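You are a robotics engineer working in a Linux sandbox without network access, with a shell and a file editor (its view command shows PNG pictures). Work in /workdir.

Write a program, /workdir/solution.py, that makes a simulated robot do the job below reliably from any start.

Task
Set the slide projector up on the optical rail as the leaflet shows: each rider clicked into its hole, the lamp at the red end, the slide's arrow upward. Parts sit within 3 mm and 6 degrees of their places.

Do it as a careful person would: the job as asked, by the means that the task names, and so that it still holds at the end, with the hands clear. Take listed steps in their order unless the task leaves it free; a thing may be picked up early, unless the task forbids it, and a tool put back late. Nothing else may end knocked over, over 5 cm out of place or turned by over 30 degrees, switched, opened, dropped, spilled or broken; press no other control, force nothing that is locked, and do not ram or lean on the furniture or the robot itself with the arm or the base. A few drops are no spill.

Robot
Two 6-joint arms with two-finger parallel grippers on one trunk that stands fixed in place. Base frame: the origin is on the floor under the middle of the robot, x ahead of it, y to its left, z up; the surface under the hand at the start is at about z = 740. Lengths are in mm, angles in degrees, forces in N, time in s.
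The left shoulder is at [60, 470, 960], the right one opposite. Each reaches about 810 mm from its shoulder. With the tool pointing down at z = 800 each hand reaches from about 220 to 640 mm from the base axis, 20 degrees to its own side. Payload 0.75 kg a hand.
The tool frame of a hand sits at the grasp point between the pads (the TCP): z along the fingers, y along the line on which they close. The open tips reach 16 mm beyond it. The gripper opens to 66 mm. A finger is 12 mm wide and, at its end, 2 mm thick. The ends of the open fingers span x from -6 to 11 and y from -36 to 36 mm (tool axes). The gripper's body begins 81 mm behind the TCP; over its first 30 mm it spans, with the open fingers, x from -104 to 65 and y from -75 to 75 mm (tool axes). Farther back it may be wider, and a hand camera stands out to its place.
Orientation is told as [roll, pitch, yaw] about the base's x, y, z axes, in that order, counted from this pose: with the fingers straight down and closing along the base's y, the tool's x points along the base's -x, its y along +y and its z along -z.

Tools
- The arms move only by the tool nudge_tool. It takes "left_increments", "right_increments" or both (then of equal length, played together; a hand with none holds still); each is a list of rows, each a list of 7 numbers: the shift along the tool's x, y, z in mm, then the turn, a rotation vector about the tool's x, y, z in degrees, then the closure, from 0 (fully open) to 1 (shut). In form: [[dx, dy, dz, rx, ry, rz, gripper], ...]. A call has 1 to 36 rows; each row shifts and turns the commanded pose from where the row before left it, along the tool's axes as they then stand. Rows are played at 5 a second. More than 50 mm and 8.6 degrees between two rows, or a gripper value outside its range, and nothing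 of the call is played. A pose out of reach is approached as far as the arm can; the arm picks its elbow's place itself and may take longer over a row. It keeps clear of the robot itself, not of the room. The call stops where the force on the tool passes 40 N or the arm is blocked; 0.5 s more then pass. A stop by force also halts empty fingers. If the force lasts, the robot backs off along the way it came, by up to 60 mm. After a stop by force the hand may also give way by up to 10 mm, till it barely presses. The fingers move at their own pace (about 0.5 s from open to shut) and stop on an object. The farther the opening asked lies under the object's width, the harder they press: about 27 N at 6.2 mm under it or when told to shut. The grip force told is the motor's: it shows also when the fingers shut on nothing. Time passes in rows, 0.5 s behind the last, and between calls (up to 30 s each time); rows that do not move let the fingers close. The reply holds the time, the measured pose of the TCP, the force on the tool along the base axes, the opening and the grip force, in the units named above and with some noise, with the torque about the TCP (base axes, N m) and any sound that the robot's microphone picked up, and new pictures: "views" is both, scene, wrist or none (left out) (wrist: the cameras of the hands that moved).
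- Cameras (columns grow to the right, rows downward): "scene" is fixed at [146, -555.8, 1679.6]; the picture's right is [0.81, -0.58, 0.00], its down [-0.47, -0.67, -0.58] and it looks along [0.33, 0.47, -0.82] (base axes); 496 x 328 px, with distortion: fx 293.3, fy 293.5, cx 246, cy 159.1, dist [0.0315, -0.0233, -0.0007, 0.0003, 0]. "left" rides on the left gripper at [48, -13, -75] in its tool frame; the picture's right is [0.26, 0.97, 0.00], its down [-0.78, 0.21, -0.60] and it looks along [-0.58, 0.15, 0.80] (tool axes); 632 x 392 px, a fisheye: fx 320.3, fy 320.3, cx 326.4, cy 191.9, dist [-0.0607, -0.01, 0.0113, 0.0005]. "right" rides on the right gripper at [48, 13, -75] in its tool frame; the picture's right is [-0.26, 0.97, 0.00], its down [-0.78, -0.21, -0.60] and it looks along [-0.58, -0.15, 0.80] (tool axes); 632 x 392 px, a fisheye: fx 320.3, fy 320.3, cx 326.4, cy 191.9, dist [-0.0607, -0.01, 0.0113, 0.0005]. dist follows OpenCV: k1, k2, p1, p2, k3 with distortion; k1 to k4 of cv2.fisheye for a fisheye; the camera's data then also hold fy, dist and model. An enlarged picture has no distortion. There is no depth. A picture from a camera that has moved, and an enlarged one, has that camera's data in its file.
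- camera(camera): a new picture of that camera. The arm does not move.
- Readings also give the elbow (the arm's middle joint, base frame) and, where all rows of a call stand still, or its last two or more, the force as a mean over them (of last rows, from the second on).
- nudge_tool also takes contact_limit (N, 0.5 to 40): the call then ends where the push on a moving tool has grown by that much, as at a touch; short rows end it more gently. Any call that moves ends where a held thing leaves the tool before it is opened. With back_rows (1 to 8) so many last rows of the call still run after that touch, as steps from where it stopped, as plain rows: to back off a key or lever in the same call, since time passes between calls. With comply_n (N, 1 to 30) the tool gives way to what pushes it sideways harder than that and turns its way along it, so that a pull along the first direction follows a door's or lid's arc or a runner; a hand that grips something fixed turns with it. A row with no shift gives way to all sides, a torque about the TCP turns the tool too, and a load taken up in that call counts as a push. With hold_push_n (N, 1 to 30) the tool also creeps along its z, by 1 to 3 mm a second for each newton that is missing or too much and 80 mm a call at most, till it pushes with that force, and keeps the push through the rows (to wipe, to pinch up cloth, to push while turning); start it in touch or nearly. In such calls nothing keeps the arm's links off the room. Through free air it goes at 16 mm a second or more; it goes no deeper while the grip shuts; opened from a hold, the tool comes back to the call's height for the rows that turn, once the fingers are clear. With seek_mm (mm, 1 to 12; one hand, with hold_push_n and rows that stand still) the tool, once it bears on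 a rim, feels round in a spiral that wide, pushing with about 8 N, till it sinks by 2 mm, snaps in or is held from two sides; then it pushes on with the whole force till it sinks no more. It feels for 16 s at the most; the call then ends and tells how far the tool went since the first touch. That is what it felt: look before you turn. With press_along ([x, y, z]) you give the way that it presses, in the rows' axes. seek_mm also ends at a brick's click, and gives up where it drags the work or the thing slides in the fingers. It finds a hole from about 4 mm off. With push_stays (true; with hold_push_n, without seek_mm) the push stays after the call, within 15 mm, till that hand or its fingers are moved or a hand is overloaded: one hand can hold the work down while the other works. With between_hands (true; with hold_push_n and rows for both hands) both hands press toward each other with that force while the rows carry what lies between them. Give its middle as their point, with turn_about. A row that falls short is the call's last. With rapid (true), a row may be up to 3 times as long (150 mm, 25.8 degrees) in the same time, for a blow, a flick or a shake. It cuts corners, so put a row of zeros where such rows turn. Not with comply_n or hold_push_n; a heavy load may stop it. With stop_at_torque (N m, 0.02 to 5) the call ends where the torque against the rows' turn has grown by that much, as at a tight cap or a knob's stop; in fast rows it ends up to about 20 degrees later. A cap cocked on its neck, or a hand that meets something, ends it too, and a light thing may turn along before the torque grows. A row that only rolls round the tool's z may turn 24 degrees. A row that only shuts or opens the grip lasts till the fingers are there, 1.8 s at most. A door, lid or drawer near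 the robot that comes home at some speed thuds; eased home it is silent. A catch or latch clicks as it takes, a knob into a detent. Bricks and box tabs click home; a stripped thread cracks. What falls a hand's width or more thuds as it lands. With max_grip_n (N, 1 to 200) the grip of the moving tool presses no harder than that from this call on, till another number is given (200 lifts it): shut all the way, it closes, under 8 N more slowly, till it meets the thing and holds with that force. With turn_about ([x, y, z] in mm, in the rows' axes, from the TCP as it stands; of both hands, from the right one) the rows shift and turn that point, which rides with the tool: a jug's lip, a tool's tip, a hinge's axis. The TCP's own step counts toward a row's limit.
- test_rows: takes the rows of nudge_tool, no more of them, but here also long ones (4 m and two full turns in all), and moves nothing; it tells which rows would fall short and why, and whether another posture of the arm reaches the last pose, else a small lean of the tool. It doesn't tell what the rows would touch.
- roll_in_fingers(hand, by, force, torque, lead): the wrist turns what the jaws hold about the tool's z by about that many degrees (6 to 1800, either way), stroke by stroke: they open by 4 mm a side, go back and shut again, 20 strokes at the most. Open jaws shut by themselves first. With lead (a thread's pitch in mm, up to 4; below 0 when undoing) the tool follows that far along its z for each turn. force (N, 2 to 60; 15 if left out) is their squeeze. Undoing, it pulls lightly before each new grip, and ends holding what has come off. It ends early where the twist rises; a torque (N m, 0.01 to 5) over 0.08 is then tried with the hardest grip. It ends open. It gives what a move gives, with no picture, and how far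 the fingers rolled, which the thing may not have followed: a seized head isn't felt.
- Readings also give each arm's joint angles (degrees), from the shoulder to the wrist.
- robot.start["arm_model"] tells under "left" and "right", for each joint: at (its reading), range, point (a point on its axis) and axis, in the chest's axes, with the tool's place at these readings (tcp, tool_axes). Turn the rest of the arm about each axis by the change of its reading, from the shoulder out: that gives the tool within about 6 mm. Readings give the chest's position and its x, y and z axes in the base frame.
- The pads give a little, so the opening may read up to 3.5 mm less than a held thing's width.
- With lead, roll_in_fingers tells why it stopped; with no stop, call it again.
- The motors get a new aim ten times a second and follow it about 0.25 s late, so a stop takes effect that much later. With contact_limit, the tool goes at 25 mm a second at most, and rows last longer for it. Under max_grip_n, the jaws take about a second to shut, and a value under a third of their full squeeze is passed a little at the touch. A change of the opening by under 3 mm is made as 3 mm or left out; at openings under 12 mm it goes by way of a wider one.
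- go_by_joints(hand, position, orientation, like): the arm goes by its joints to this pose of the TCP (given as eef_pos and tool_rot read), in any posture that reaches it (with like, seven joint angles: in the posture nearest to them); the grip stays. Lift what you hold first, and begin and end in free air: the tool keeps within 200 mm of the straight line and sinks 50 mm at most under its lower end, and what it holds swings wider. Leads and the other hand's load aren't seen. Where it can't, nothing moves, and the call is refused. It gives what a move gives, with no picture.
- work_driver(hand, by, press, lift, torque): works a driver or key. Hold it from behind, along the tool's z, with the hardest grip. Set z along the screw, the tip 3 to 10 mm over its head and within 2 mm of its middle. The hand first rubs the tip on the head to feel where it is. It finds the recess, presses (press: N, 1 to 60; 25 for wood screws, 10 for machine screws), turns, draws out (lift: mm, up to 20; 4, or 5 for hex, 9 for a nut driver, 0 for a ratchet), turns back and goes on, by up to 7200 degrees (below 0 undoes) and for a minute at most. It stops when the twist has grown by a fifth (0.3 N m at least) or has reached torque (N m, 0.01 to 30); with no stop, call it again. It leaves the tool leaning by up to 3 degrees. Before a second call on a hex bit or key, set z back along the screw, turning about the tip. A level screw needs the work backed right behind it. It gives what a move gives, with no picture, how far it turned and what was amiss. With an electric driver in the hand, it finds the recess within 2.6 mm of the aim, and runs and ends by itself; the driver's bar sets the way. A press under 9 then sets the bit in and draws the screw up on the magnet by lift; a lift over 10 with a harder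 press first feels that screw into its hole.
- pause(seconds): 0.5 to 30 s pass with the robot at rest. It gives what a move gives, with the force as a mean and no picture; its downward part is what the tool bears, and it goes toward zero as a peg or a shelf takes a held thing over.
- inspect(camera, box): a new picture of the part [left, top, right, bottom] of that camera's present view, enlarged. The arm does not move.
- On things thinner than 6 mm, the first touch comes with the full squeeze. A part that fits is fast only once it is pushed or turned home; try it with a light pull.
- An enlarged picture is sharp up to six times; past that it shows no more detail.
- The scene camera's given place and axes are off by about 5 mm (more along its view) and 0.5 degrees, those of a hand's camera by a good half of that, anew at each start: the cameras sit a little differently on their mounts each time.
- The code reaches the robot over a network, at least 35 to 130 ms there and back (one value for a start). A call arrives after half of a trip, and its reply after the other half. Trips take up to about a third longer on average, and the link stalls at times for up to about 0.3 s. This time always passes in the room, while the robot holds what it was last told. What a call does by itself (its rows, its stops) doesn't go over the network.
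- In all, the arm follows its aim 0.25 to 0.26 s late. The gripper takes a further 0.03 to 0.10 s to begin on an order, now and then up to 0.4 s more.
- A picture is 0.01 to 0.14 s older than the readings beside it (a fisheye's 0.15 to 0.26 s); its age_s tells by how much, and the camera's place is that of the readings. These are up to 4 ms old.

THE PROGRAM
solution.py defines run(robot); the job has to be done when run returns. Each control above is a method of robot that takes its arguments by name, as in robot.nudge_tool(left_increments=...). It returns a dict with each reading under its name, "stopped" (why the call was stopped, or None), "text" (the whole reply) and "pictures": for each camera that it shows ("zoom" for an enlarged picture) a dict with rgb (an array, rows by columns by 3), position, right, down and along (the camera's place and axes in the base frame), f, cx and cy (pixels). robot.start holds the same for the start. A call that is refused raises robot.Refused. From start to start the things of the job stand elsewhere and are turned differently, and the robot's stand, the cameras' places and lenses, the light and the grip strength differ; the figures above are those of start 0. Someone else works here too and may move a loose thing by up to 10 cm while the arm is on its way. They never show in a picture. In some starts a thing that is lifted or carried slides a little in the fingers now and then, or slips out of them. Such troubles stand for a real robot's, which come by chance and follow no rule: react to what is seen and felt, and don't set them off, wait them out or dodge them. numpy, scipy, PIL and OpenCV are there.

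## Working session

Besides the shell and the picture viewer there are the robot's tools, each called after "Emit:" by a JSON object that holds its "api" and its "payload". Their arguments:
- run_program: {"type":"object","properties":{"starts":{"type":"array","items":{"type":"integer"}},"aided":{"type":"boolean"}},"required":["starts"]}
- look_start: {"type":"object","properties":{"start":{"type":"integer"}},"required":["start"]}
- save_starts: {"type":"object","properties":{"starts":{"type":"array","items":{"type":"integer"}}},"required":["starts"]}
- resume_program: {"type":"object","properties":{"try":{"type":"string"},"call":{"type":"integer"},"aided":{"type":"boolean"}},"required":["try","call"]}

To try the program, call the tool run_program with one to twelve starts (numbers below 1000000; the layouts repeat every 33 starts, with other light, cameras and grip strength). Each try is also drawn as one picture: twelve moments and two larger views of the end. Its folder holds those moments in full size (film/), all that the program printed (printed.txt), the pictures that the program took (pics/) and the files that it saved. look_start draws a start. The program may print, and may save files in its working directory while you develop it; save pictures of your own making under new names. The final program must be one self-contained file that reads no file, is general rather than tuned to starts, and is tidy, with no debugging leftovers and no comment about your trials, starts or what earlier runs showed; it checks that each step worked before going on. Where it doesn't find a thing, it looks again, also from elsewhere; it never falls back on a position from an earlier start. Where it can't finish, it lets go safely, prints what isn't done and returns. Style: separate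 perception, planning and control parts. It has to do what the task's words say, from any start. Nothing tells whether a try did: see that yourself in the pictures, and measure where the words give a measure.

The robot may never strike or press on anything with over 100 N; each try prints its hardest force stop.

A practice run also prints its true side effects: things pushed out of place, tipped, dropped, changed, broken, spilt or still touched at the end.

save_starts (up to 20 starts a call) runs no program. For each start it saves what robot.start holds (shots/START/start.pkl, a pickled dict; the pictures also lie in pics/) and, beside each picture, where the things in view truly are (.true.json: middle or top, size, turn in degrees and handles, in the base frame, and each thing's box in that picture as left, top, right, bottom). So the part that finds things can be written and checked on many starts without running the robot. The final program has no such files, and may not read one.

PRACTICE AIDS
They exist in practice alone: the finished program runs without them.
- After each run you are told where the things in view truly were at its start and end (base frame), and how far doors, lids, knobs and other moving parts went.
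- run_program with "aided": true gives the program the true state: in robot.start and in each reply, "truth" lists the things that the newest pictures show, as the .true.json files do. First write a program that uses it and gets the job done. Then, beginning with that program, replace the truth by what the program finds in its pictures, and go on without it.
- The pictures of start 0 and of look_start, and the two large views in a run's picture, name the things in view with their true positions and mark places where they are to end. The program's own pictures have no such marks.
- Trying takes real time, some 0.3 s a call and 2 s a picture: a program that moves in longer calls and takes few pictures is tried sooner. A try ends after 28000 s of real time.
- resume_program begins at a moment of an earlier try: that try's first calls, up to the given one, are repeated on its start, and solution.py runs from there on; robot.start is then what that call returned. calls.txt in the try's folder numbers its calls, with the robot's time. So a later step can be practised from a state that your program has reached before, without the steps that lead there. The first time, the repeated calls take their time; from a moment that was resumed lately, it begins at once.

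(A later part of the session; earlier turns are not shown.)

```bash
cd /workdir; sed -n 455,520p runs/034_start261/dbg.txt | cut -c1-200 | grep -v " inch "; grep -n "rider \[\|recognise" runs/034_start261/dbg.txt | tail -22 | cut -c1-200
```

```text
[ 347  472s r 514]       fingers 0 -> 43.5
[ 347  472s r 514]   gripped 43.5 pad [ 0.6 -0.2 26. ]
[ 351  475s r 518]     match #351 rider sup 0.89 n 66 col 0.84 [-0.6 -0.  -0.1  0.1  0.7 -0. ]
[ 351  475s r 518]     match #351 rider sup 0.90 n 66 col 0.84 [-0.6 -0.   5.9  0.1  0.7 -0. ]
[ 351  475s r 519]     match #351 rider sup 0.50 n 69 col 0.87 [ 1.9  0.4  6.4 -0.3  2.5 -0.3]
[ 351  475s r 519] plan rider [ 511.3 -281.6  793.8] held 0.1 right pinch 0 slant 14 q [ 26  32  95 -11  42  37] -> rider at station 5  right pinch 0 slant 15 q [ 47  32  97 -12  63 143]
[ 352  478s r 521]     STOP stopped in row 5 (right hand): the held thing left the tool; the commanded pose is now the ('right', [29.0, 28.8, 0.0, 94.2, -8.9, 50.0, 56.4], [486.0, -261.4, 834.3], [-1.
[ 353  478s r 521] TROUBLE the right arm fell short of its aim: stopped in row 5 (right hand): the held thing left the tool; the commanded pose is now the measured one
[ 355  481s r 522]       fingers 8 -> 8.0
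[ 356  483s r 524]       travel [ 0.5  0.4 -0.6] 0.2
[ 357  486s r 526]       travel [-0.4 -1.1 -2. ] 0.4
[ 358  488s r 527]       fingers 66 -> 65.9
[ 359  489s r 527]       travel [ 0.3 -0.9 -0.6] 0.2
[ 360  489s r 529]   recognise #360 rider 0.35 [ 531.4 -263.3  772.9] tilt 91
[ 360  489s r 529]     match #360 rider sup 0.19 n 105 col 0.00 [-1.1 -0.1  2.7  2.6  0.4 -0.9]
[ 361  494s r 532]       travel [-1.2 -0.6 -0.8] 0.2
[ 363  499s r 536]       travel [-0.4  0.3 -2.5] 0.3
[ 365  502s r 538]       travel [-0.2 -0.2  3.4] 0.4
[ 366  502s r 540]   recognise #366 rider 0.85 [ 542.3 -296.8  764.2] tilt 90
[ 366  502s r 540] PUT rider [ 542.3 -296.8  764.2] tilt 90
[ 366  502s r 540] plan rider [ 542.3 -296.8  764.2]  inf left pinch 0 slant -90 q [ 71  92  11 -93  76 -77] -> rider at station 5  left pinch 0 slant -0 q [  66  107   11 -180  118 -157]
[ 366  502s r 540] plan rider [ 542.3 -296.8  764.2]  inf left pinch 0 slant -90 q [ 71  92  11 -93  76 -77] -> rider at station 5  left pinch 0 slant -0 q [  66  107   11 -180  118 -157]
[ 366  502s r 541] plan rider [ 542.3 -296.8  764.2]  14.3 right pinch 0 slant -22 q [  22   36   99  -15   25 -151] -> [ 474.  -169.3  755.1] HALT right pinch 0 slant -23 q [ 33  40  93  21  29 136]
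[ 366  502s r 544] plan red lens [ 546.  -339.2  772. ]  0.0 right pinch 1 slant 15 q [ 20  44  73 -15  68 119] -> [ 372.  -524.   738.8]  right pinch 1 slant 15 q [  0  16 129 -25  38 110]
[ 367  512s r 549]       travel [0.1 0.4 2.4] 0.4
[ 368  512s r 551]     match #368 red lens sup 0.89 n 59 col 0.58 [ 1.  -1.3  0.2 -0.7  0.5  0.4]
[ 369  514s r 551]       travel [-0.  -1.3  2. ] 0.4
[ 374  518s r 555]       fingers 0 -> 48.9
[ 374  518s r 555]   gripped 48.9 pad [-0.5  0.1 42. ]
[ 378  522s r 559]     match #378 red lens sup 0.73 n 67 col 0.71 [ 0.8  0.3  0.4 -0.  -0.9 -0.1]
[ 378  522s r 559]     match #378 red lens sup 0.72 n 67 col 0.71 [ 0.8  0.3  6.3 -0.  -0.9 -0.1]
[ 378  522s r 559]     match #378 red lens sup 0.49 n 78 col 0.50 [ 0.5  0.5 -1.3  0.  -0.  -0.5]
[ 378  522s r 561] plan red lens [ 546.1 -340.4  798.5] held 0.0 right pinch 1 slant 15 q [ 20  44  69 -13  76 116] -> [ 372.  -524.   738.8]  right pinch 1 slant 14 q [ -1  16 128 -23  38 107]
[ 379  528s r 566]       travel [-3.7  1.4 -1.6] 0.3
[ 380  528s r 567]     match #380 red lens sup 0.81 n 67 col 0.69 [-0. -0. -0.  0.  0. -0.]
[ 380  528s r 567]     match #380 red lens sup 0.83 n 67 col 0.69 [ 0.   0.1  5.9 -0.   0.1 -0.1]
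[ 380  528s r 567]     match #380 red lens sup 0.52 n 72 col 0.67 [ 3.8  0.8  5.4  0.6 -3.5  0.3]
[ 381  529s r 568]       travel [-1.3  1.8 -0.1] 0.5
[ 385  533s r 571]       fingers 66 -> 65.9
[ 386  534s r 572]       travel [ 0.5 -0.3 -0.9] 0.1
[ 386  534s r 572] plan rider [ 542.3 -296.8  764.2]  inf left pinch 0 slant -90 q [ 71  92  11 -93  76 -77] -> rider at station 5  left pinch 0 slant -0 q [  66  107   11 -180  118 -157]
[ 386  534s r 572] plan rider [ 542.3 -296.8  764.2]  inf left pinch 0 slant -90 q [ 71  92  11 -93  76 -77] -> rider at station 5  left pinch 0 slant -0 q [  66  107   11 -180  118 -157]
[ 386  534s r 572] plan rider [ 542.3 -296.8  764.2]  inf left pinch 0 slant -90 q [ 71  92  11 -93  76 -77] -> rider at station 5  left pinch 0 slant -0 q [  66  107   11 -180  118 -157]
[ 386  534s r 572] plan rider [ 542.3 -296.8  764.2]  inf left pinch 0 slant -90 q [ 71  92  11 -93  76 -77] -> rider at station 5  left pinch 0 slant -0 q [  66  107   11 -180  118 -157]
[ 386  534s r 572] plan rider [ 542.3 -296.8  764.2]  inf left pinch 0 slant -90 q [ 71  92  11 -93  76 -77] -> rider at station 5  left pinch 0 slant -0 q [  66  107   11 -180  118 -157]
[ 386  534s r 576] plan lamp [550.9 640.7 766.4]  7.1 left pinch 4 slant 23 q [-14  37  89 -25  40  63] -> [508.  114.  765.1] HALT left pinch 4 slant 23 q [ 37  54  56  21  58 -63]
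[ 387  543s r 580]       travel [ 0.3  0.  -1.6] 0.1
[ 388  547s r 583]       travel [1.5 2.2 5.3] 0.7
[ 389  547s r 584]     match #389 lamp sup 0.80 n 179 col 0.75 [ 1.9  0.  -0.8 -0.1 -0.7 -0.5]
[ 390  549s r 585]       travel [-0.2  2.3 -0.9] 0.4
[ 391  549s r 586]     match #391 lamp sup 0.79 n 180 col 0.75 [-0.1  0.2  0.3 -0.1 -0.  -0.1]
447:[ 337  460s r 506] plan rider [ 508.1 -281.   768.1]  0.6 right pinch 0 slant 15 q [ 26  33  98 -13  35  39] -> rider at station 5  right pinch 0 slant 15 q [ 47  32  97 -12  62 143]
465:[ 351  475s r 519] plan rider [ 511.3 -281.6  793.8] held 0.1 right pinch 0 slant 14 q [ 26  32  95 -11  42  37] -> rider at station 5  right pinch 0 slant 15 q [ 47  32  97 -12  63 143]
473:[ 360  489s r 529]   recognise #360 rider 0.35 [ 531.4 -263.3  772.9] tilt 91
478:[ 366  502s r 540]   recognise #366 rider 0.85 [ 542.3 -296.8  764.2] tilt 90
479:[ 366  502s r 540] PUT rider [ 542.3 -296.8  764.2] tilt 90
480:[ 366  502s r 540] plan rider [ 542.3 -296.8  764.2]  inf left pinch 0 slant -90 q [ 71  92  11 -93  76 -77] -> rider at station 5  left pinch 0 slant -0 q [  66  107   11 -180  118 -157]
481:[ 366  502s r 540] plan rider [ 542.3 -296.8  764.2]  inf left pinch 0 slant -90 q [ 71  92  11 -93  76 -77] -> rider at station 5  left pinch 0 slant -0 q [  66  107   11 -180  118 -157]
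482:[ 366  502s r 541] plan rider [ 542.3 -296.8  764.2]  14.3 right pinch 0 slant -22 q [  22   36   99  -15   25 -151] -> [ 474.  -169.3  755.1] HALT right pinch 0 slant -23 q [ 33  40  93  21  29 1
510:[ 386  534s r 572] plan rider [ 542.3 -296.8  764.2]  inf left pinch 0 slant -90 q [ 71  92  11 -93  76 -77] -> rider at station 5  left pinch 0 slant -0 q [  66  107   11 -180  118 -157]
511:[ 386  534s r 572] plan rider [ 542.3 -296.8  764.2]  inf left pinch 0 slant -90 q [ 71  92  11 -93  76 -77] -> rider at station 5  left pinch 0 slant -0 q [  66  107   11 -180  118 -157]
512:[ 386  534s r 572] plan rider [ 542.3 -296.8  764.2]  inf left pinch 0 slant -90 q [ 71  92  11 -93  76 -77] -> rider at station 5  left pinch 0 slant -0 q [  66  107   11 -180  118 -157]
513:[ 386  534s r 572] plan rider [ 542.3 -296.8  764.2]  inf left pinch 0 slant -90 q [ 71  92  11 -93  76 -77] -> rider at station 5  left pinch 0 slant -0 q [  66  107   11 -180  118 -157]
514:[ 386  534s r 572] plan rider [ 542.3 -296.8  764.2]  inf left pinch 0 slant -90 q [ 71  92  11 -93  76 -77] -> rider at station 5  left pinch 0 slant -0 q [  66  107   11 -180  118 -157]
1058:[ 698  945s r1165] plan rider [ 542.3 -296.8  764.2]  inf left pinch 0 slant -90 q [ 71  92  11 -93  76 -77] -> rider at station 5  left pinch 0 slant -0 q [  66  107   11 -180  118 -156]
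1059:[ 698  945s r1165] plan rider [ 542.3 -296.8  764.2]  inf left pinch 0 slant -90 q [ 71  92  11 -93  76 -77] -> rider at station 5  left pinch 0 slant -0 q [  66  107   11 -180  118 -156]
1060:[ 698  945s r1165] plan rider [ 542.3 -296.8  764.2]  inf left pinch 0 slant -90 q [ 71  92  11 -93  76 -77] -> rider at station 5  left pinch 0 slant -0 q [  66  107   11 -180  118 -156]
1091:[ 709  974s r1193] plan rider [ 542.3 -296.8  764.2]  inf left pinch 0 slant -90 q [ 71  92  11 -93  76 -77] -> rider at station 5  left pinch 0 slant -0 q [  66  107   11 -180  118 -156]
1092:[ 709  974s r1193] plan rider [ 542.3 -296.8  764.2]  inf left pinch 0 slant -90 q [ 71  92  11 -93  76 -77] -> rider at station 5  left pinch 0 slant -0 q [  66  107   11 -180  118 -156]
1093:[ 709  974s r1193] plan rider [ 542.3 -296.8  764.2]  inf left pinch 0 slant -90 q [ 71  92  11 -93  76 -77] -> rider at station 5  left pinch 0 slant -0 q [  66  107   11 -180  118 -156]
1124:[ 720 1001s r1219] plan rider [ 542.3 -296.8  764.2]  inf left pinch 0 slant -90 q [ 71  92  11 -93  76 -77] -> rider at station 5  left pinch 0 slant -0 q [  66  107   11 -180  118 -156]
1125:[ 720 1001s r1219] plan rider [ 542.3 -296.8  764.2]  inf left pinch 0 slant -90 q [ 71  92  11 -93  76 -77] -> rider at station 5  left pinch 0 slant -0 q [  66  107   11 -180  118 -156]
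1126:[ 720 1001s r1219] plan rider [ 542.3 -296.8  764.2]  inf left pinch 0 slant -90 q [ 71  92  11 -93  76 -77] -> rider at station 5  left pinch 0 slant -0 q [  66  107   11 -180  118 -156]
```

```bash
cd /workdir; cat dev/rp.py; cat dev/ov2.py; ls runs/034_start261/pics | sed -n '1,3p'; ls runs/034_start261/pics | wc -l; cat src/12_kit.py; cat src/40_scene.py
```

```text
"""replay of hook logs"""
from replay import *
class Run:
    def __init__(s,pat):
        s.d=glob.glob(f'/workdir/runs/{pat}*')[0]; s.start,s.log=pickle.load(open(s.d+'/log.pkl','rb'))
        s.link=Link(Fake(s.start)); s.arms={h:Arm(s.link,h) for h in('left','right')}
        s.views={e[1]:e for e in s.log if e[0]=='view'}
        pics=[f for f in sorted(glob.glob(s.d+'/pics/*.png'),key=lambda f:int(f.split('/')[-1].split('_')[0])) if not f.split('/')[-1].startswith('000') and 'scene' not in f]
        s.pics=dict(zip(s.views,pics))
    def view(s,n):
        _,_,h,r,d,o,g=s.views[n]; a=s.arms[h]; s.link.readings=r; a.offsets=o; a.eye.grey=g
        return View(dict(d,rgb=cv2.imread(s.pics[n])[...,::-1]),a.eye)
    def matches(s,n):
        R=[]
        for e in s.log:
            if e[0]=='match' and e[1]==n:
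                if isinstance(e[2],str): sh=next(k.shape for k in KINDS.values() if k.name==e[2])
                else: sh=Shape([]); sh.low,sh.high,sh.edges=e[2][0],e[2][1],e[2][2].astype(float)
                O=[]
                for l,h,g in e[5]: o=Shape([]); o.low,o.high=l,h; O.append((o,g))
                R.append(types.SimpleNamespace(shape=sh,frame=e[3],spread=e[4],others=O,fit=e[6],support=e[7],name=e[2] if isinstance(e[2],str) else 'assembly'))
        return R
def overlay(v,items,k=1,box=None,gain=1):
    im=np.clip(v.rgb[...,::-1]*float(gain),0,255).astype(np.uint8); o=np.zeros(2)
    if box: im=im[box[1]:box[3],box[0]:box[2]]; o=np.array(box[:2])
    im=cv2.resize(im,None,fx=k,fy=k,interpolation=cv2.INTER_CUBIC); B=inverse(v.camera)
    for j,(sh,F,O) in enumerate(items):
        _,px,n,sp=visible_edges(v,sh,B@F,[(a,B@b) for a,b in O]); c=[(0,255,0),(0,0,255),(255,0,255),(0,255,255)][j%4]
        for p,t in zip(px-o,n[:,::-1]*[-1,1]*np.maximum(sp[:,None]*.15,.5)):
            a,b=((p-t+.5)*k-.5)*16,((p+t+.5)*k-.5)*16; cv2.line(im,tuple(map(int,a)),tuple(map(int,b)),c,1,cv2.LINE_AA,4)
    return im
np.set_printoptions(precision=2,suppress=True,linewidth=200)
from rp import *
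R=Run(sys.argv[1]); ims=[]; S=int(sys.argv[3]) if len(sys.argv)>3 else 420; C=int(sys.argv[4]) if len(sys.argv)>4 else 3
for n in map(int,sys.argv[2].split(',')):
    v=R.view(n); M=R.matches(n); names=[m.name for m in M]; M=[m for i,m in enumerate(M) if m.name=='assembly' or m.support==max(x.support for x in M if x.name==m.name)]
    k=S/v.rgb.shape[0]; im=overlay(v,[(m.shape,m.fit,m.others) for m in M],k); w=im.shape[1]; im=cv2.resize(im[:,max(0,(w-S)//2):][:,:S],(S,S)); cv2.putText(im,str(n),(3,15),0,.5,(0,255,255)); ims.append(im)
ims+=[ims[0]*0]*(-len(ims)%C)
cv2.imwrite('../tmp/a.png',np.vstack([np.hstack(ims[i:i+C]) for i in range(0,len(ims),C)]))
000_left.json
000_left.png
000_right.json
300
def block(x, y, z0, z1, bevel, colour, at=0.0):
    """A box that is centred on the z axis, or lies off it along x."""
    return (at - x, at + x, -y, y, z0, z1, bevel, colour)


def collar(x, y, hole_x, hole_y, z0, z1, bevel, colour):
    """Four boxes around a hole."""
    return [(*span, z0, z1, bevel, colour) for span in (
        (-x, x, hole_y, y), (-x, x, -y, -hole_y), (hole_x, x, -hole_y, hole_y), (-x, -hole_x, -hole_y, hole_y))]


def slot_frame(at):
    """The bar and the two grooved posts that take a mount."""
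    boxes = [block(7, 30, 34, 42, 0.5, "black", at)]
    for side in (-1, 1):
        boxes.append((at - 7, at + 7, *sorted((25.3 * side, 30 * side)), 42, 76, 0.5, "black"))
        boxes += [(at + x0, at + x1, *sorted((21 * side, 25.3 * side)), 42, 75, 0, "black")
                  for x0, x1 in ((-7, -3.35), (3.35, 7))]
    return boxes


def mount_shape(colour):
    return Shape([block(3, 24.75, 2, 48, 0.5, colour), block(3, 23, 0.25, 49.75, 0.5, colour)],
                 [ring((3 * side, 0, 25), EX * side, 18.5, 20) for side in (-1, 1)])


HOLES = (-134.5, -69.5, -17.5, 45.5, 143.5)
PEG = [block(5, 5, 2.2, 34, 0, "steel"), block(3.8, 3.8, 0, 2.2, 0, "steel")]
RAIL_SHAPE = Shape(
    [(-164.5, -160, -15, 15, 12, 34, 0, "red"), (-160, 164.5, -15, 15, 12, 34, 0, "steel")]
    + [block(16, 60, 0, 12, 2.2, "black", at) for at in (-119.5, 120.5)],
    [ring((x, 0, 34), EZ, 2.8, 8) for x in HOLES], spacing=7)
RIDER_SHAPE = Shape(
    collar(16, 22, 5.2, 5.2, 18, 38, 0.5, "grey") + [block(16, 22, 12, 18, 0.5, "grey")]
    + [(-16, 16, y0, y1, 2, 12, 0, "grey") for y0, y1 in ((-22, -15.3), (15.3, 22))],
    [line((16 * side, -20, 18), (16 * side, 20, 18), EX * side, 7) for side in (-1, 1)]
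    + [line((-14, 22 * side, z), (14, 22 * side, z), EY * side, 5) for side in (-1, 1) for z in (12, 18)])
HOLDER_SHAPE = Shape(slot_frame(0) + PEG)
LAMP_SHAPE = Shape(slot_frame(21) + PEG + [block(20, 25, 34, 92, 3, "green", -6)], [ring((14.2, 0, 67), EX, 16, 20)])
SCREEN_SHAPE = Shape([block(6, 14, 34, 46, 0.7, "black"), block(2.1, 45, 40, 112, 0.7, "white")] + PEG)
SOCKET_SHAPE = Shape(collar(14, 14, 5.3, 5.3, 0, 18, 0.3, "wood"))
STAND_SHAPE = Shape([block(11, 31.4, 0, 14, 0.3, "wood")])


class Pinch:
    """A place for the fingers on a part: the axis they close along, the point between them, their gap, and a cost."""

    def __init__(self, axis, point, width, cost=0.0):
        self.axis, self.point, self.width, self.cost = axis, point, width, cost


class Kind:
    """A sort of part.

    entry is how far it slides from its first touch to its seat, sides are the directions in which
    it can lie stably, and twins the turns that leave it the same. It is held by one of its pinches,
    and pressed down with the fingertips on its crown. On the boards it stands in its fixture.
    """

    def __init__(self, name, shape, colour, entry, sides, twins, pinches, crown=None, fixture=None):
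        self.name, self.shape, self.colour, self.entry = name, shape, colour, entry
        self.sides, self.twins, self.pinches, self.crown, self.fixture = sides, twins, pinches, crown, fixture


def mount_kind(name, colour):
    pinches = [Pinch(quarter[:3, 1], apply(quarter, (x, 0, 42)), 50, abs(x) / 8)
               for quarter in QUARTERS for x in (-4, 0, 4)]
    pinches += [Pinch(EX, apply(quarter, (0, 0, 44)), 6, 1.5) for quarter in QUARTERS]
    return Kind(name, mount_shape(colour), colour, 34, [EX, -EX, -EZ], [a @ b for a in QUARTERS for b in HALF_TURNS],
                pinches, Pinch(EY, (0, 0, 50), 30), STAND_SHAPE)


HALF_TURNS = [spin(), spin(z=180)]
QUARTERS = [shift(z=25) @ spin(x=angle) @ shift(z=-25) for angle in (0, 90, 180, 270)]
RAIL = Kind("rail", RAIL_SHAPE, "red", 0, [], [spin()],
            [Pinch(EY, (x, 0, 21), 30, (x / 40) ** 2) for x in (-80, -40, 0, 40, 80)])
RIDER = Kind("rider", RIDER_SHAPE, "grey", 12, [-EZ, EX, -EX, EY, -EY], HALF_TURNS,
             [Pinch(EY, (0, 0, 26), 44, 0.1), Pinch(EX, (0, 0, 26), 32)], Pinch(EX, (0, 0, 38), 19))
LAMP = Kind("lamp", LAMP_SHAPE, "green", 20, [-EX, EZ], [spin()],
            [Pinch(EY, (-4, 0, 62), 50), Pinch(EY, (-4, 0, 75), 50, 0.1), Pinch(EY, (3, 0, 83), 50, 0.4),
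             Pinch(EY, (-14, 0, 50), 50, 0.4), Pinch(EY, (21, 0, 58), 60, 1.5), Pinch(EX, (-6, 0, 83), 40, 0.6)]
            + [Pinch(EX, (-6, y, 83), 40, 0.8) for y in (-14, 14)] + [Pinch(EX, (1, y, 40), 54, 1.2) for y in (-18, 18)]
            + [Pinch(EZ, (3, y, 63), 58, 1.8) for y in (-17, 17)], Pinch(EY, (0, 0, 92), 16))
HOLDER = Kind("holder", HOLDER_SHAPE, "black", 20, [EX, -EX], HALF_TURNS,
              [Pinch(EX, (0, 0, 39), 14), Pinch(EY, (0, 0, 55), 60, 2)]
              + [Pinch(EY, (0, y, 64), 9, 1.2) for y in (-25.5, 25.5)], Pinch(EY, (0, 0, 76), 53), SOCKET_SHAPE)
SCREEN = Kind("screen", SCREEN_SHAPE, "white", 20, [EX, -EX], HALF_TURNS,
              [Pinch(EX, (0, 0, 78), 4), Pinch(EY, (0, 0, 27), 10, 1)], Pinch(EY, (0, 0, 112), 16), SOCKET_SHAPE)
FILTER = mount_kind("yellow filter", "yellow")
CONDENSER = mount_kind("blue lens", "blue")
SLIDE = mount_kind("slide", "orange")
OBJECTIVE = mount_kind("red lens", "red")
# =============================================================================
# The scene: what is known about the parts, and where the leaflet wants them
# =============================================================================

class Part:
    """One part: lost, loose, held, or in a seat.

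    In a seat it is turned by its twist and short of the bottom by its gap, and up is the way that it points.
    """

    def __init__(self, kind):
        self.kind = kind
        self.frame, self.lost, self.sought = None, True, False
        self.seat, self.twist, self.gap = None, None, 0.0
        self.clicked, self.up, self.presses = False, EZ, 0
        self.setbacks = Counter()

    @property
    def leans(self):
        return angle_between(self.up, EZ) > (1.3 if self.kind is RIDER else 1.8)

    @property
    def is_home(self):
        if self.kind is RIDER:
            return (self.clicked and not self.leans) or (self.gap < 2 and self.presses > 2)
        return self.gap < max(2, self.kind.entry / 11) and not self.leans

    def encloses(self, kind, frame):
        """Whether a part that seems to be at this pose is really just a piece of this one."""
        centres = apply(inverse(self.frame) @ frame, kind.shape.corners.mean(1))
        return (length(self.middle - apply(frame, kind.shape.middle)) < 12
                or kind is HOLDER and (self.kind.shape.distance(centres) < 2.5).mean() > 0.6)

    @property
    def middle(self):
        return apply(self.frame, self.kind.shape.middle)

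    @property
    def corners(self):
        return apply(self.frame, self.kind.shape.corners).reshape(-1, 3)

    @property
    def stands(self):
        return fixtures(self.kind, self.frame)


class Seat:
    """The place of one part on the rail; base is the seat of the part that carries it.

    The part is brought in along the slope, which keeps the filter away from the lamp's body.
    """

    def __init__(self, kind, station, offset, base=None):
        self.kind, self.station, self.base = kind, station, base
        self.hole = shift(HOLES[station], 0, 34)
        self.frame = (self.hole if base is None else base.frame) @ offset
        self.slope = EZ + 0.3 * EX * (kind is FILTER)
        self.name = f"{kind.name} at station {station + 1}"

    def accepts(self, kind, twist):
        return (kind is self.kind and (kind is not SLIDE or twist[2, 2] > 0.5)
                and any(np.allclose(twist, twin, atol=1e-6) for twin in kind.twins))


def leaflet():
    """All seats, in the order of the leaflet's steps; stations count from the red end."""
    riders = [Seat(RIDER, i, shift(z=-12)) for i in range(len(HOLES))]
    stems = [Seat(kind, i, shift(z=18), riders[i]) for i, kind in enumerate((LAMP, HOLDER, HOLDER, HOLDER, SCREEN))]
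    mounts = [Seat(kind, i, shift(21 if stems[i].kind is LAMP else 0, 0, 42), stems[i])
              for i, kind in enumerate((FILTER, CONDENSER, SLIDE, OBJECTIVE))]
    return riders + stems + mounts


class Scene:
    def __init__(self):
        self.seats = leaflet()
        self.parts = [Part(seat.kind) for seat in self.seats]
        self.rail = Part(RAIL)
        self.empty_stands = []
        self.ground = None

    def occupant(self, seat):
        return next((part for part in self.parts if part.seat is seat), None)

    def is_filled(self, seat):
        part = self.occupant(seat)
        return part is not None and seat.accepts(part.kind, part.twist)

    def is_done(self, seat):
        return self.is_filled(seat) and self.occupant(seat).is_home

    def is_ready(self, seat):
        return seat.base is None or self.is_done(seat.base)

    def loose(self):
        return [part for part in self.parts if not part.lost and part.seat is None]

    def mounted(self, without=None):
        return [self.rail, *(part for part in self.parts if part.seat and part is not without)]

    def column(self, station):
        """The parts that stand on each other at a station, from the rider up."""
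        return [self.occupant(seat) for seat in self.seats if seat.station == station and self.occupant(seat)]

    def place_rail(self, frame):
        self.rail.frame = pose(turn(EZ * heading(frame[:3, 0])), (*frame[:2, 3], self.ground.table))
        self.rail.lost = False
        for part in self.parts:
            if part.seat:
                self.settle(part)

    def settle(self, part):
        part.frame = shift(z=0 if part.is_home else part.gap) @ self.rail.frame @ part.seat.frame @ part.twist

    def solids(self, without=None, with_lost=False):
        """Shapes and poses of everything that is known to stand on the table, but for one part."""
        parts = [part for part in [self.rail, *self.parts]
                 if part is not without and part.frame is not None and (with_lost or not part.lost)]
        return [solid for part in parts for solid in [(part.kind.shape, part.frame), *part.stands]] + self.empty_stands

    def neighbours(self, place, without=None):
        return [(shape, frame) for shape, frame in self.solids(without)
                if length(apply(frame, shape.middle) - place) < shape.radius + 90]

    def host(self, seat):
        return self.rail if seat.base is None else self.occupant(seat.base)

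    def assembly(self, origin, parts):
        """These mounted parts as one shape, counted from a pose on the rail."""
        return Shape.joined([(part.kind.shape, inverse(self.rail.frame @ origin) @ part.frame) for part in parts])

    def openings(self, part):
        """The free seats that the part fits into, with each twist that fits."""
        quarters = [spin(z=angle) for angle in (0, 90, 180, 270)]
        twists = {RIDER.entry: HALF_TURNS, HOLDER.entry: quarters, SLIDE.entry: SLIDE.twins}[part.kind.entry]
        return [(seat, twist) for seat in self.seats for twist in twists
                if seat.kind.entry == part.kind.entry and self.is_ready(seat) and self.occupant(seat) in (None, part)]

    def seats_near(self, part, frame):
        """The poses in free seats into which a part at this pose may have fallen."""
        homes = [self.rail.frame @ seat.frame @ twist for seat, twist in self.openings(part)]
        return [home for home in homes if angle_apart(home, frame) < 30
                and length((apply(home, part.kind.shape.middle) - apply(frame, part.kind.shape.middle))[:2]) < 25]

    def floors(self, place):
        """The heights on which a part at this place may rest."""
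        floor = GROUND.at(self.ground.heights, place)
        if (abs(apply(inverse(self.rail.frame), place)[:2]) < (185, 40)).all():
            return [floor, floor + 28, floor + 56]
        return [floor]

    def discover(self, kind, frame):
        """Notes that a lost part is at this pose, and forgets parts that turn out to be pieces of it."""
        found = min((part for part in self.parts if part.lost and part.kind is kind),
                    key=lambda part: 1e3 if part.frame is None else length(part.middle - frame[:3, 3]))
        self.put(found, frame)
        for part in self.loose():
            if part is not found and found.encloses(part.kind, part.frame):
                self.lose(part)
                part.frame = None

    def put(self, part, frame):
        """Notes where a part was seen, and whether that is in a seat."""
        part.frame, part.lost, part.seat, part.up = frame, False, None, EZ
        for seat, twist in self.openings(part):
            home = self.rail.frame @ seat.frame @ twist
            miss = part.middle - apply(home, part.kind.shape.middle)
            if length(miss[:2]) < 5 and -7 < miss[2] < part.kind.entry - 5 and angle_apart(home, frame) < 8:
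                part.seat, part.twist, part.gap = seat, twist, miss[2]
                self.settle(part)

    def lose(self, part):
        """Notes that a part, with all that it carried, is not where it was."""
        for other in self.parts:
            if part.seat and other.seat and other.seat.base is part.seat:
                self.lose(other)
        part.lost, part.seat, part.sought, part.clicked = True, None, False, False


def find_column(view, scene, seat):
    """Fits all the parts at a seat's station as one. Gives the fit, and how they are displaced (base frame)."""
    parts, foot = scene.column(seat.station), scene.rail.frame @ seat.hole
    others = [(part.kind.shape, part.frame) for part in scene.mounted() if part not in parts]
    fit = view.match(scene.assembly(seat.hole, parts), foot, [4, 4, 2, 3, 3, 1.5], others)
    return fit, fit.frame @ inverse(foot)
```

```bash
cd /workdir/dev; python3 ov2.py 034_start261 366,363 480 2; cat hooks.py | head -90
```

```text
# ---- dev hooks ----
import pickle as _pk, time as _tm, traceback as _tb
np.set_printoptions(precision=1, suppress=True, linewidth=200)
_S = {'n': 0, 'calls': 0, 't0': _tm.time(), 'link': None, 'log': [], 'depth': 0}
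def _p(*a): print('[%4d %4.0fs r%4.0f]' % (_S['calls'], _S['link'].readings['time_s'] if _S['link'] else 0, _tm.time() - _S['t0']), *a, flush=True, file=_S['f'])
def _wrap(cls, name, before=None, after=None):
    g = globals(); f = getattr(cls, name) if cls else g[name]
    def w(*a, **k):
        if before: before(*a, **k)
        r = f(*a, **k)
        if after: after(r, *a, **k)
        return r
    setattr(cls, name, w) if cls else g.__setitem__(name, w)
def _call(r, link, tool, **k):
    _S['calls'] += 1; _S['link'] = link
    if r.get('truth'): _S['truth'] = r['truth']
    for l in r['text'].split('\n'):
        if l.startswith('heard'): _p('   ', l[:100])
    if r.get('stopped'): _p('    STOP', str(r['stopped'])[:90], *[(h, r[h + '_joint angles'], r[h + '_eef_pos'], r[h + '_ft_force']) for h in ('left', 'right') if h + '_increments' in k])
    if _tm.time() - _S['t0'] > 4000 or link.readings['time_s'] > 2000 or _S.get('troubles', 0) > 14: raise SystemExit('WATCHDOG')
_wrap(Link, 'call', after=_call)
def _view(r, v, data, eye):
    v.number = _S['calls']; v.items = []
    _S['log'].append(('view', v.number, eye.arm.name, {a: b for a, b in eye.arm.link.readings.items() if a.startswith(('left', 'right'))}, {a: b for a, b in data.items() if a != 'rgb'}, eye.arm.offsets.copy(), eye.grey))
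_wrap(View, '__init__', after=_view)
def _name(shape): return next((k.name for k in (RAIL, RIDER, LAMP, HOLDER, SCREEN, FILTER, CONDENSER, SLIDE, OBJECTIVE) if k.shape is shape), 'assembly')
def _draw(v, shape, frame, others=()):
    B = inverse(v.camera); _, px, n, sp = visible_edges(v, shape, B @ frame, [(s, B @ f) for s, f in others])
    _S['log'].append(('draw', v.number, px.astype(np.float32), (n[:, ::-1] * [-1, 1] * np.maximum(sp[:, None] * .2, .5)).astype(np.float32)))
def _match(f, v, shape, frame, spread, others=()):
    k = next((k for k in (RAIL, RIDER, LAMP, HOLDER, SCREEN, FILTER, CONDENSER, SLIDE, OBJECTIVE) if k.shape is shape), None)
    _p('    match #%d %s sup %.2f n %d' % (v.number, _name(shape), f.support, f.count), 'col %.2f' % colour_share(v, k, f.frame, others) if k else '', step_between(frame, f.frame)); _draw(v, shape, f.frame, others)
    _S['log'].append(('match', v.number, k.name if k else (shape.low, shape.high, shape.edges.astype(np.float32)), frame, spread, [(s.low, s.high, g) for s, g in others], f.frame, f.support))
_wrap(View, 'match', after=_match)
def _rec(r, v, kind, place, *a):
    _p('  recognise #%d %s %.2f' % (v.number, kind.name, r[0]), apply(r[1], kind.shape.middle), 'tilt %.0f' % angle_between(r[1][:3, 2], EZ)); _draw(v, kind.shape, r[1])
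_wrap(None, 'recognise', after=_rec)
def _hold(h, F): T = F @ h.grasp; return '%s pinch %d slant %.0f q %s' % (h.arm.name, (h.part.kind.pinches + [h.pinch]).index(h.pinch), -np.sign(T[2, 0]) * angle_between(T[:3, 2], -EZ), np.rint(h.arm.links.solve(T)).astype(int))
def _plan(l, scene, part, arms, goals, held=None):
    if l.stop is None: return _p('plan', part.kind.name, 'no goals')
    _p('plan', part.kind.name, part.middle, 'held' if held else '', '%.1f' % l.cost, _hold(l.hold, part.frame), '->', l.stop.seat.name if l.stop.seat else l.stop.frame[:3, 3], '' if l.stop in goals else 'HALT', _hold(l.hold, l.stop.frame))
_wrap(None, 'plan_carry', after=_plan)
_wrap(RailPlanner, 'next_move', after=lambda m, p: _p('railplan', p.start, 'berth', p.berth(), *([] if m is None else ['to', m[1][-1][:2, 3], round(heading(m[1][-1][:3, 0])), _hold(m[0], m[1][0]), _hold(m[0], m[1][-1]), [b.middle for b in m[2]]])))
_wrap(Handler, 'grip', after=lambda r, h, hold: _p('  gripped %.1f' % hold.arm.opening, 'pad', apply(hold.grasp, PAD)))
def _miss(h, goal): a = h.mover.hold.arm; return apply(a.pose, h.tip) - goal, 'F', np.array(a.reading('ft_force'))
_wrap(Fitter, 'offer', after=lambda r, h, goal, entry, slope: _p('  offer', 'IN' if h.height_over(goal) < entry - 2.5 else 'MISS', *_miss(h, goal), 'spot', r - goal))
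_wrap(None, 'next_probe', after=lambda r, m: m and _p('  probe', r, np.array(m).tolist()))
_wrap(Fitter, 'press', before=lambda f, h: _p('press', h.part.seat.name, 'gap %.1f' % h.part.gap, _hold(h, h.part.frame)))
_wrap(Scout, 'check_column', after=lambda r, s, a, ps: _p('  audit', *[(p.kind.name, 'LOST' * p.lost, 'LEANS' * bool(p.leans)) for p in ps]))
_wrap(None, 'find_column', after=lambda r, v, s, seat: _p('  column', seat.station + 1, 'lean', np.degrees(r[0].frame[:3, 2] @ s.rail.frame[:3, :2]), 'sup %.2f' % r[0].support))
_wrap(Fitter, 'push_home', after=lambda r, h, goal: _p('  home', r, *_miss(h, goal)))
_wrap(Fitter, 'confirm', after=lambda r, h, arm, part: _p('SEATED', part.seat.name, 'gap %.1f' % part.gap, 'clicked' * part.clicked, 'lean', np.degrees(part.up @ h.scene.rail.frame[:3, :2])))
_wrap(Arm, 'inch', after=lambda r, a, pt, tg, *x, **k: _p('      inch z%.1f' % tg[2], apply(a.pose, pt) - tg, 'F', np.array(a.reading('ft_force'))))
def _tr(r, a, frames, pace=45, rest=0):
    _S['log'].append(('travel', _S['calls'], a.name, a.aim.copy(), a.joints, a.joints_for(frames[-1]), a.joints_for(frames[-2]) if len(frames) > 1 else _S['q0'], a.closure))
    _p('      travel', a.pose[:3, 3] - frames[-1][:3, 3], '%.1f' % length(step_between(a.pose, frames[-1])[3:]))
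_wrap(Arm, 'travel', before=lambda a, *x, **k: _S.__setitem__('q0', a.joints), after=_tr)
_wrap(Arm, 'set_fingers', after=lambda r, a, o: _p('      fingers %.0f -> %.1f' % (o, a.opening)))
def _ti(self, *a):
    Exception.__init__(self, *a); _S['troubles'] = _S.get('troubles', 0) + 1; _p('TROUBLE', *a)
Trouble.__init__ = _ti
_wrap(Scene, 'put', after=lambda r, s, part, frame, *a: _p('PUT', part.kind.name, apply(frame, part.kind.shape.middle), 'tilt %.0f' % angle_between(frame[:3, 2], EZ), *([part.seat.name, step_between(part.frame, frame), 'gap %.1f' % part.gap] if part.seat else [])))
_wrap(Arm, 'lean', after=lambda r, a, fs, pt, *x, **k: _p('      lean %.0f' % fs, *[w[:2] * fs for w in x if w[0]], apply(a.pose, pt), 'F', np.array(a.reading('ft_force'))))
def _surveyed(r, s):
    _p('surveyed', [a.offsets for a in s.arms], '%.1f' % s.calibration.table, 'lost', [p.kind.name for p in s.scene.parts if p.lost])
    _pk.dump((vars(s.scene.ground), s.scene.rail.frame, [None if p.lost else p.frame for p in s.scene.parts], [(a.offsets, a.eye.grey) for a in s.arms]), open('scene.pkl', 'wb'))
_wrap(Scout, 'survey', after=_surveyed)
_persist = Builder.persist
def _per(self, step, *a):
    def st(*a):
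        try: return step(*a)
        except (ValueError, cv2.error): _p('ERROR', _tb.format_exc()); _S['troubles'] = _S.get('troubles', 0) + 2; raise
    return _persist(self, st, *a)
Builder.persist = _per
_run = run
def run(robot):
    _S['f'] = open('dbg.txt', 'w')
    try: _run(robot)
    except BaseException: print(_tb.format_exc()[-700:]); _p(_tb.format_exc())
    print('troubles', _S.get('troubles', 0), 'calls', _S['calls'])
    _S['f'].close()
    _pk.dump((robot.start, _S['log']), open('log.pkl', 'wb'))Traceback (most recent call last):
  File "/workdir/dev/ov2.py", line 4, in <module>
    v=R.view(n); M=R.matches(n); names=[m.name for m in M]; M=[m for i,m in enumerate(M) if m.name=='assembly' or m.support==max(x.support for x in M if x.name==m.name)]
  File "/workdir/dev/rp.py", line 11, in view
    _,_,h,r,d,o,g=s.views[n]; a=s.arms[h]; s.link.readings=r; a.offsets=o; a.eye.grey=g
                  ~~~~~~~^^^
KeyError: 363
```

View /workdir/tmp/a.png

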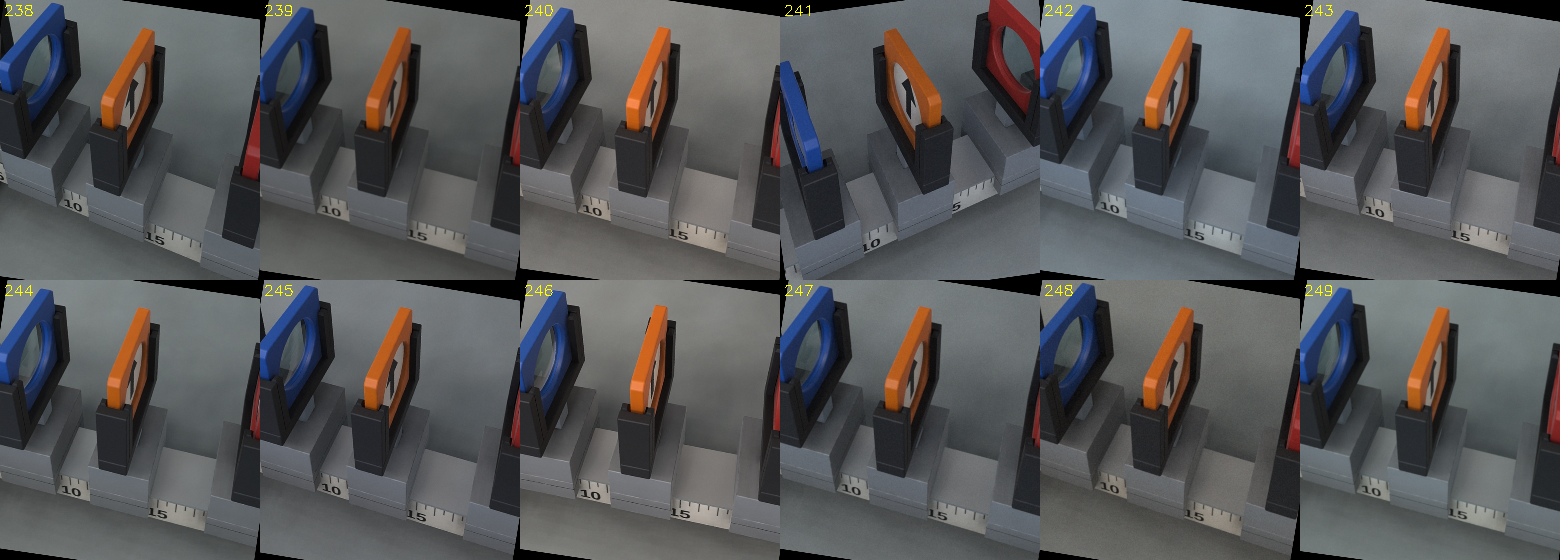

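```bash
cd /workdir/dev; python3 ov2.py 034_start261 366,364 480 2; grep -ln "scene.pkl" *.py
```

```text
hooks.py
t20.py
t21.py
t29.py
t38.py
```

View /workdir/tmp/a.png

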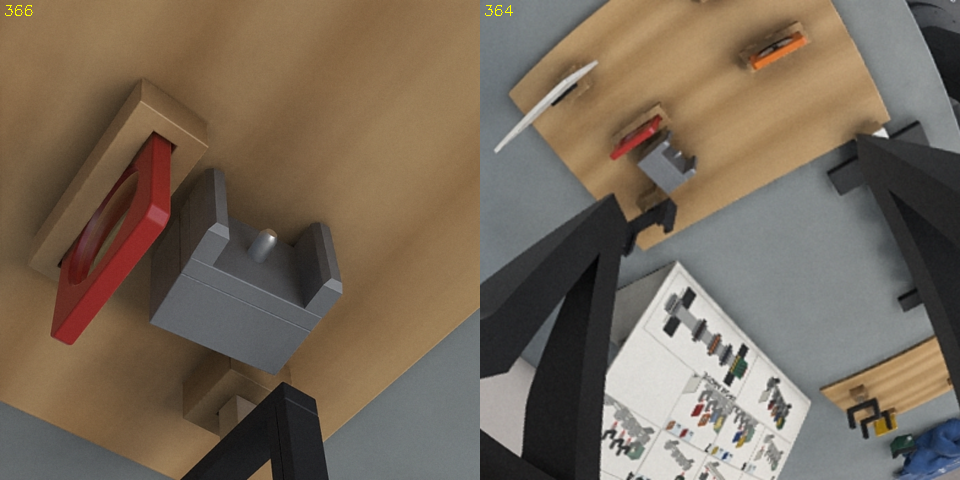

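```bash
cd /workdir/dev; cat t38.py; cat replay.py | head -40; grep -n "def lay\|def face_down\|def fixtures\|def is_possible" -A12 ../src/*.py | cut -d- -f3- | head -70
```

```text
"""find_column on the confirm pictures of an aided run"""
from rp import *
import re
err=[]
for d in sorted(glob.glob(f'../runs/{sys.argv[1]}')):
    R=Run(d.split('/')[2]); L=open(d+'/dbg.txt').read().split('\n')
    sc=Scene(); sc.ground=types.SimpleNamespace(table=pickle.load(open(d+'/scene.pkl','rb'))[0]['table'])
    for i,l in enumerate(L):
        m=re.match(r'\[ *(\d+).*SEATED (.*) gap',l)
        if not m: continue
        n=int(m[1]); k=[s.name for s in sc.seats].index(m[2]); seat,part=sc.seats[k],sc.parts[k]
        part.seat,part.twist,part.lost,part.clicked=seat,spin(),False,part.kind is RIDER
        v=R.view(n); A=R.matches(n)[0]; sc.place_rail(shift(*np.random.randn(2)*2.5,0)@A.fit@inverse(seat.frame))
        f,o=find_column(v,sc,seat); t=re.search(r'rid%d \[(.*?)\] t(\d+)'%(seat.station+1),L[i+1]); t=int(t[2]) if t else 0
        a=angle_between(f.frame[:3,2],EZ); err.append((a-t,f.support))
        if abs(a-t)>1.2 or f.support<.65 or t>1: print(d[-3:],m[2],'true',t,'%.1f'%a,np.degrees(f.frame[:3,2]@sc.rail.frame[:3,:2]),'sup %.2f'%f.support,f.count)
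print(len(err),np.percentile(err,[2,10,50,90,98],axis=0).T)
from viz import *
import types,time
class Fake:
    Refused=KeyError
    def __init__(s,S): s.start=S
STARTS=[34,35,36,45,46,50,56,58,63]
def load(path,keep=lambda tag:True):
    if isinstance(path,int): path=f'/workdir/runs/021_start{path}/log.pkl'
    S,L=pickle.load(open(path,'rb')); link=Link(Fake(S)); arms={h:Arm(link,h) for h in('left','right')}; eyes={h:a.eye for h,a in arms.items()}; V=[]
    for h,r,d,tag in L:
        if not keep(tag): continue
        link.readings=r; d['rgb']=cv2.imdecode(d['rgb'],1); V.append(View(d,eyes[h])); V[-1].tag=tag
    return list(arms.values()),V
def dr(v,items,**k): B=inverse(v.camera); return np.ascontiguousarray(draw(v,[(s,B@T) for s,T in items],**k)[::-1,::-1])
def loadc(s,keep=lambda t:isinstance(t,str)):
    arms,V=load(s,keep); o,table,rail=pickle.load(open('/workdir/dev/cal21.pkl','rb'))[s]
    for a,x in zip(arms,o): a.offsets=x
    return arms,V,table,rail
def gimg(m): return np.repeat(np.clip(255*np.asarray(m,float),0,255).astype(np.uint8)[::-1,::-1,None],3,2)
KINDS={'lamp':LAMP,'holder':HOLDER,'screen':SCREEN,'filter':FILTER,'blue':CONDENSER,'slide':SLIDE,'red':OBJECTIVE,'rider':RIDER,'rail':RAIL}
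def kind_of(t): return next((k for n,k in KINDS.items() if n in t['name']),None)
def loadg(s,keep=lambda t:isinstance(t,str)):
    arms,V,table,rail=loadc(s,keep)
    for e in {v.eye for v in V}: e.grey=table_colour([v for v in V if v.eye is e and v.tag=='lookout'],table)
    return arms,V,table,rail
def scene_of(path):
    g,rail,frames,cal=pickle.load(open(path,'rb')); sc=Scene(); sc.ground=Ground.__new__(Ground); sc.ground.__dict__.update(g); sc.place_rail(rail)
    for p,f in zip(sc.parts,frames): p.frame,p.lost=f,f is None
    return sc
def some_arms():
    link=Link(Fake(start(0))); return [Arm(link,'left'),Arm(link,'right')]
def hs(h,F): T=F@h.grasp; return '%s%d/%.0f'%(h.arm.name[0],(h.part.kind.pinches+[h.pinch]).index(h.pinch),-np.sign(T[2,0])*angle_between(T[:3,2],-EZ))
../src/35_find.py:35:def lay(shape, rotation, place, floor):
    """The pose of a shape that is turned so, with its middle over the place, resting on the floor."""
    frame = pose(rotation, np.r_[place[:2], 0] - rotation @ shape.middle)
    return shift(z=floor - apply(frame, shape.corners)[..., 2].min()) @ frame


../src/35_find.py:41:def face_down(side):
    """A rotation that turns this side of a part downward."""
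    return turn(180 * EX) if side[2] > 0.5 else swing(side, -EZ)


../src/35_find.py:46:def fixtures(kind, frame):
    """The wooden socket or stand that a part is in, if it stands upright on a board."""
    upright = max((frame @ twin for twin in kind.twins), key=lambda twin: twin[2, 2])
    stands = kind.fixture and upright[2, 2] > 0.98 and upright[2, 3] < Calibration.TABLE + 20
    return [(kind.fixture, upright)] if stands else []


def colour_share(view, kind, frame, others=()):
    """How much of the part's surface in view has the colour that it should have."""
    points, names = kind.shape.skin
    points = apply(frame, points[names == kind.colour])
    colours, seen = view.colours_at(points)
    for shape, shape_frame in [(kind.shape, frame), *others]:

../src/35_find.py:123:def is_possible(shape, frame, floor, others):
    """Whether a shape at this pose keeps out of the floor and of other things."""
    skin = apply(frame, shape.skin[0][::3])
    return skin[:, 2].min() > floor - 9 and all((other.distance(apply(inverse(other_frame), skin)) < -3).mean() < 0.06
                                                for other, other_frame in others)


def turned_like(frame, model):
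    """The pose or its half turn, whichever points the same way as the model."""
    return max((frame @ half for half in HALF_TURNS), key=lambda turned: turned[:3, 0] @ model[:3, 0])


def find_rail(view, shape, guesses, wobble):
```

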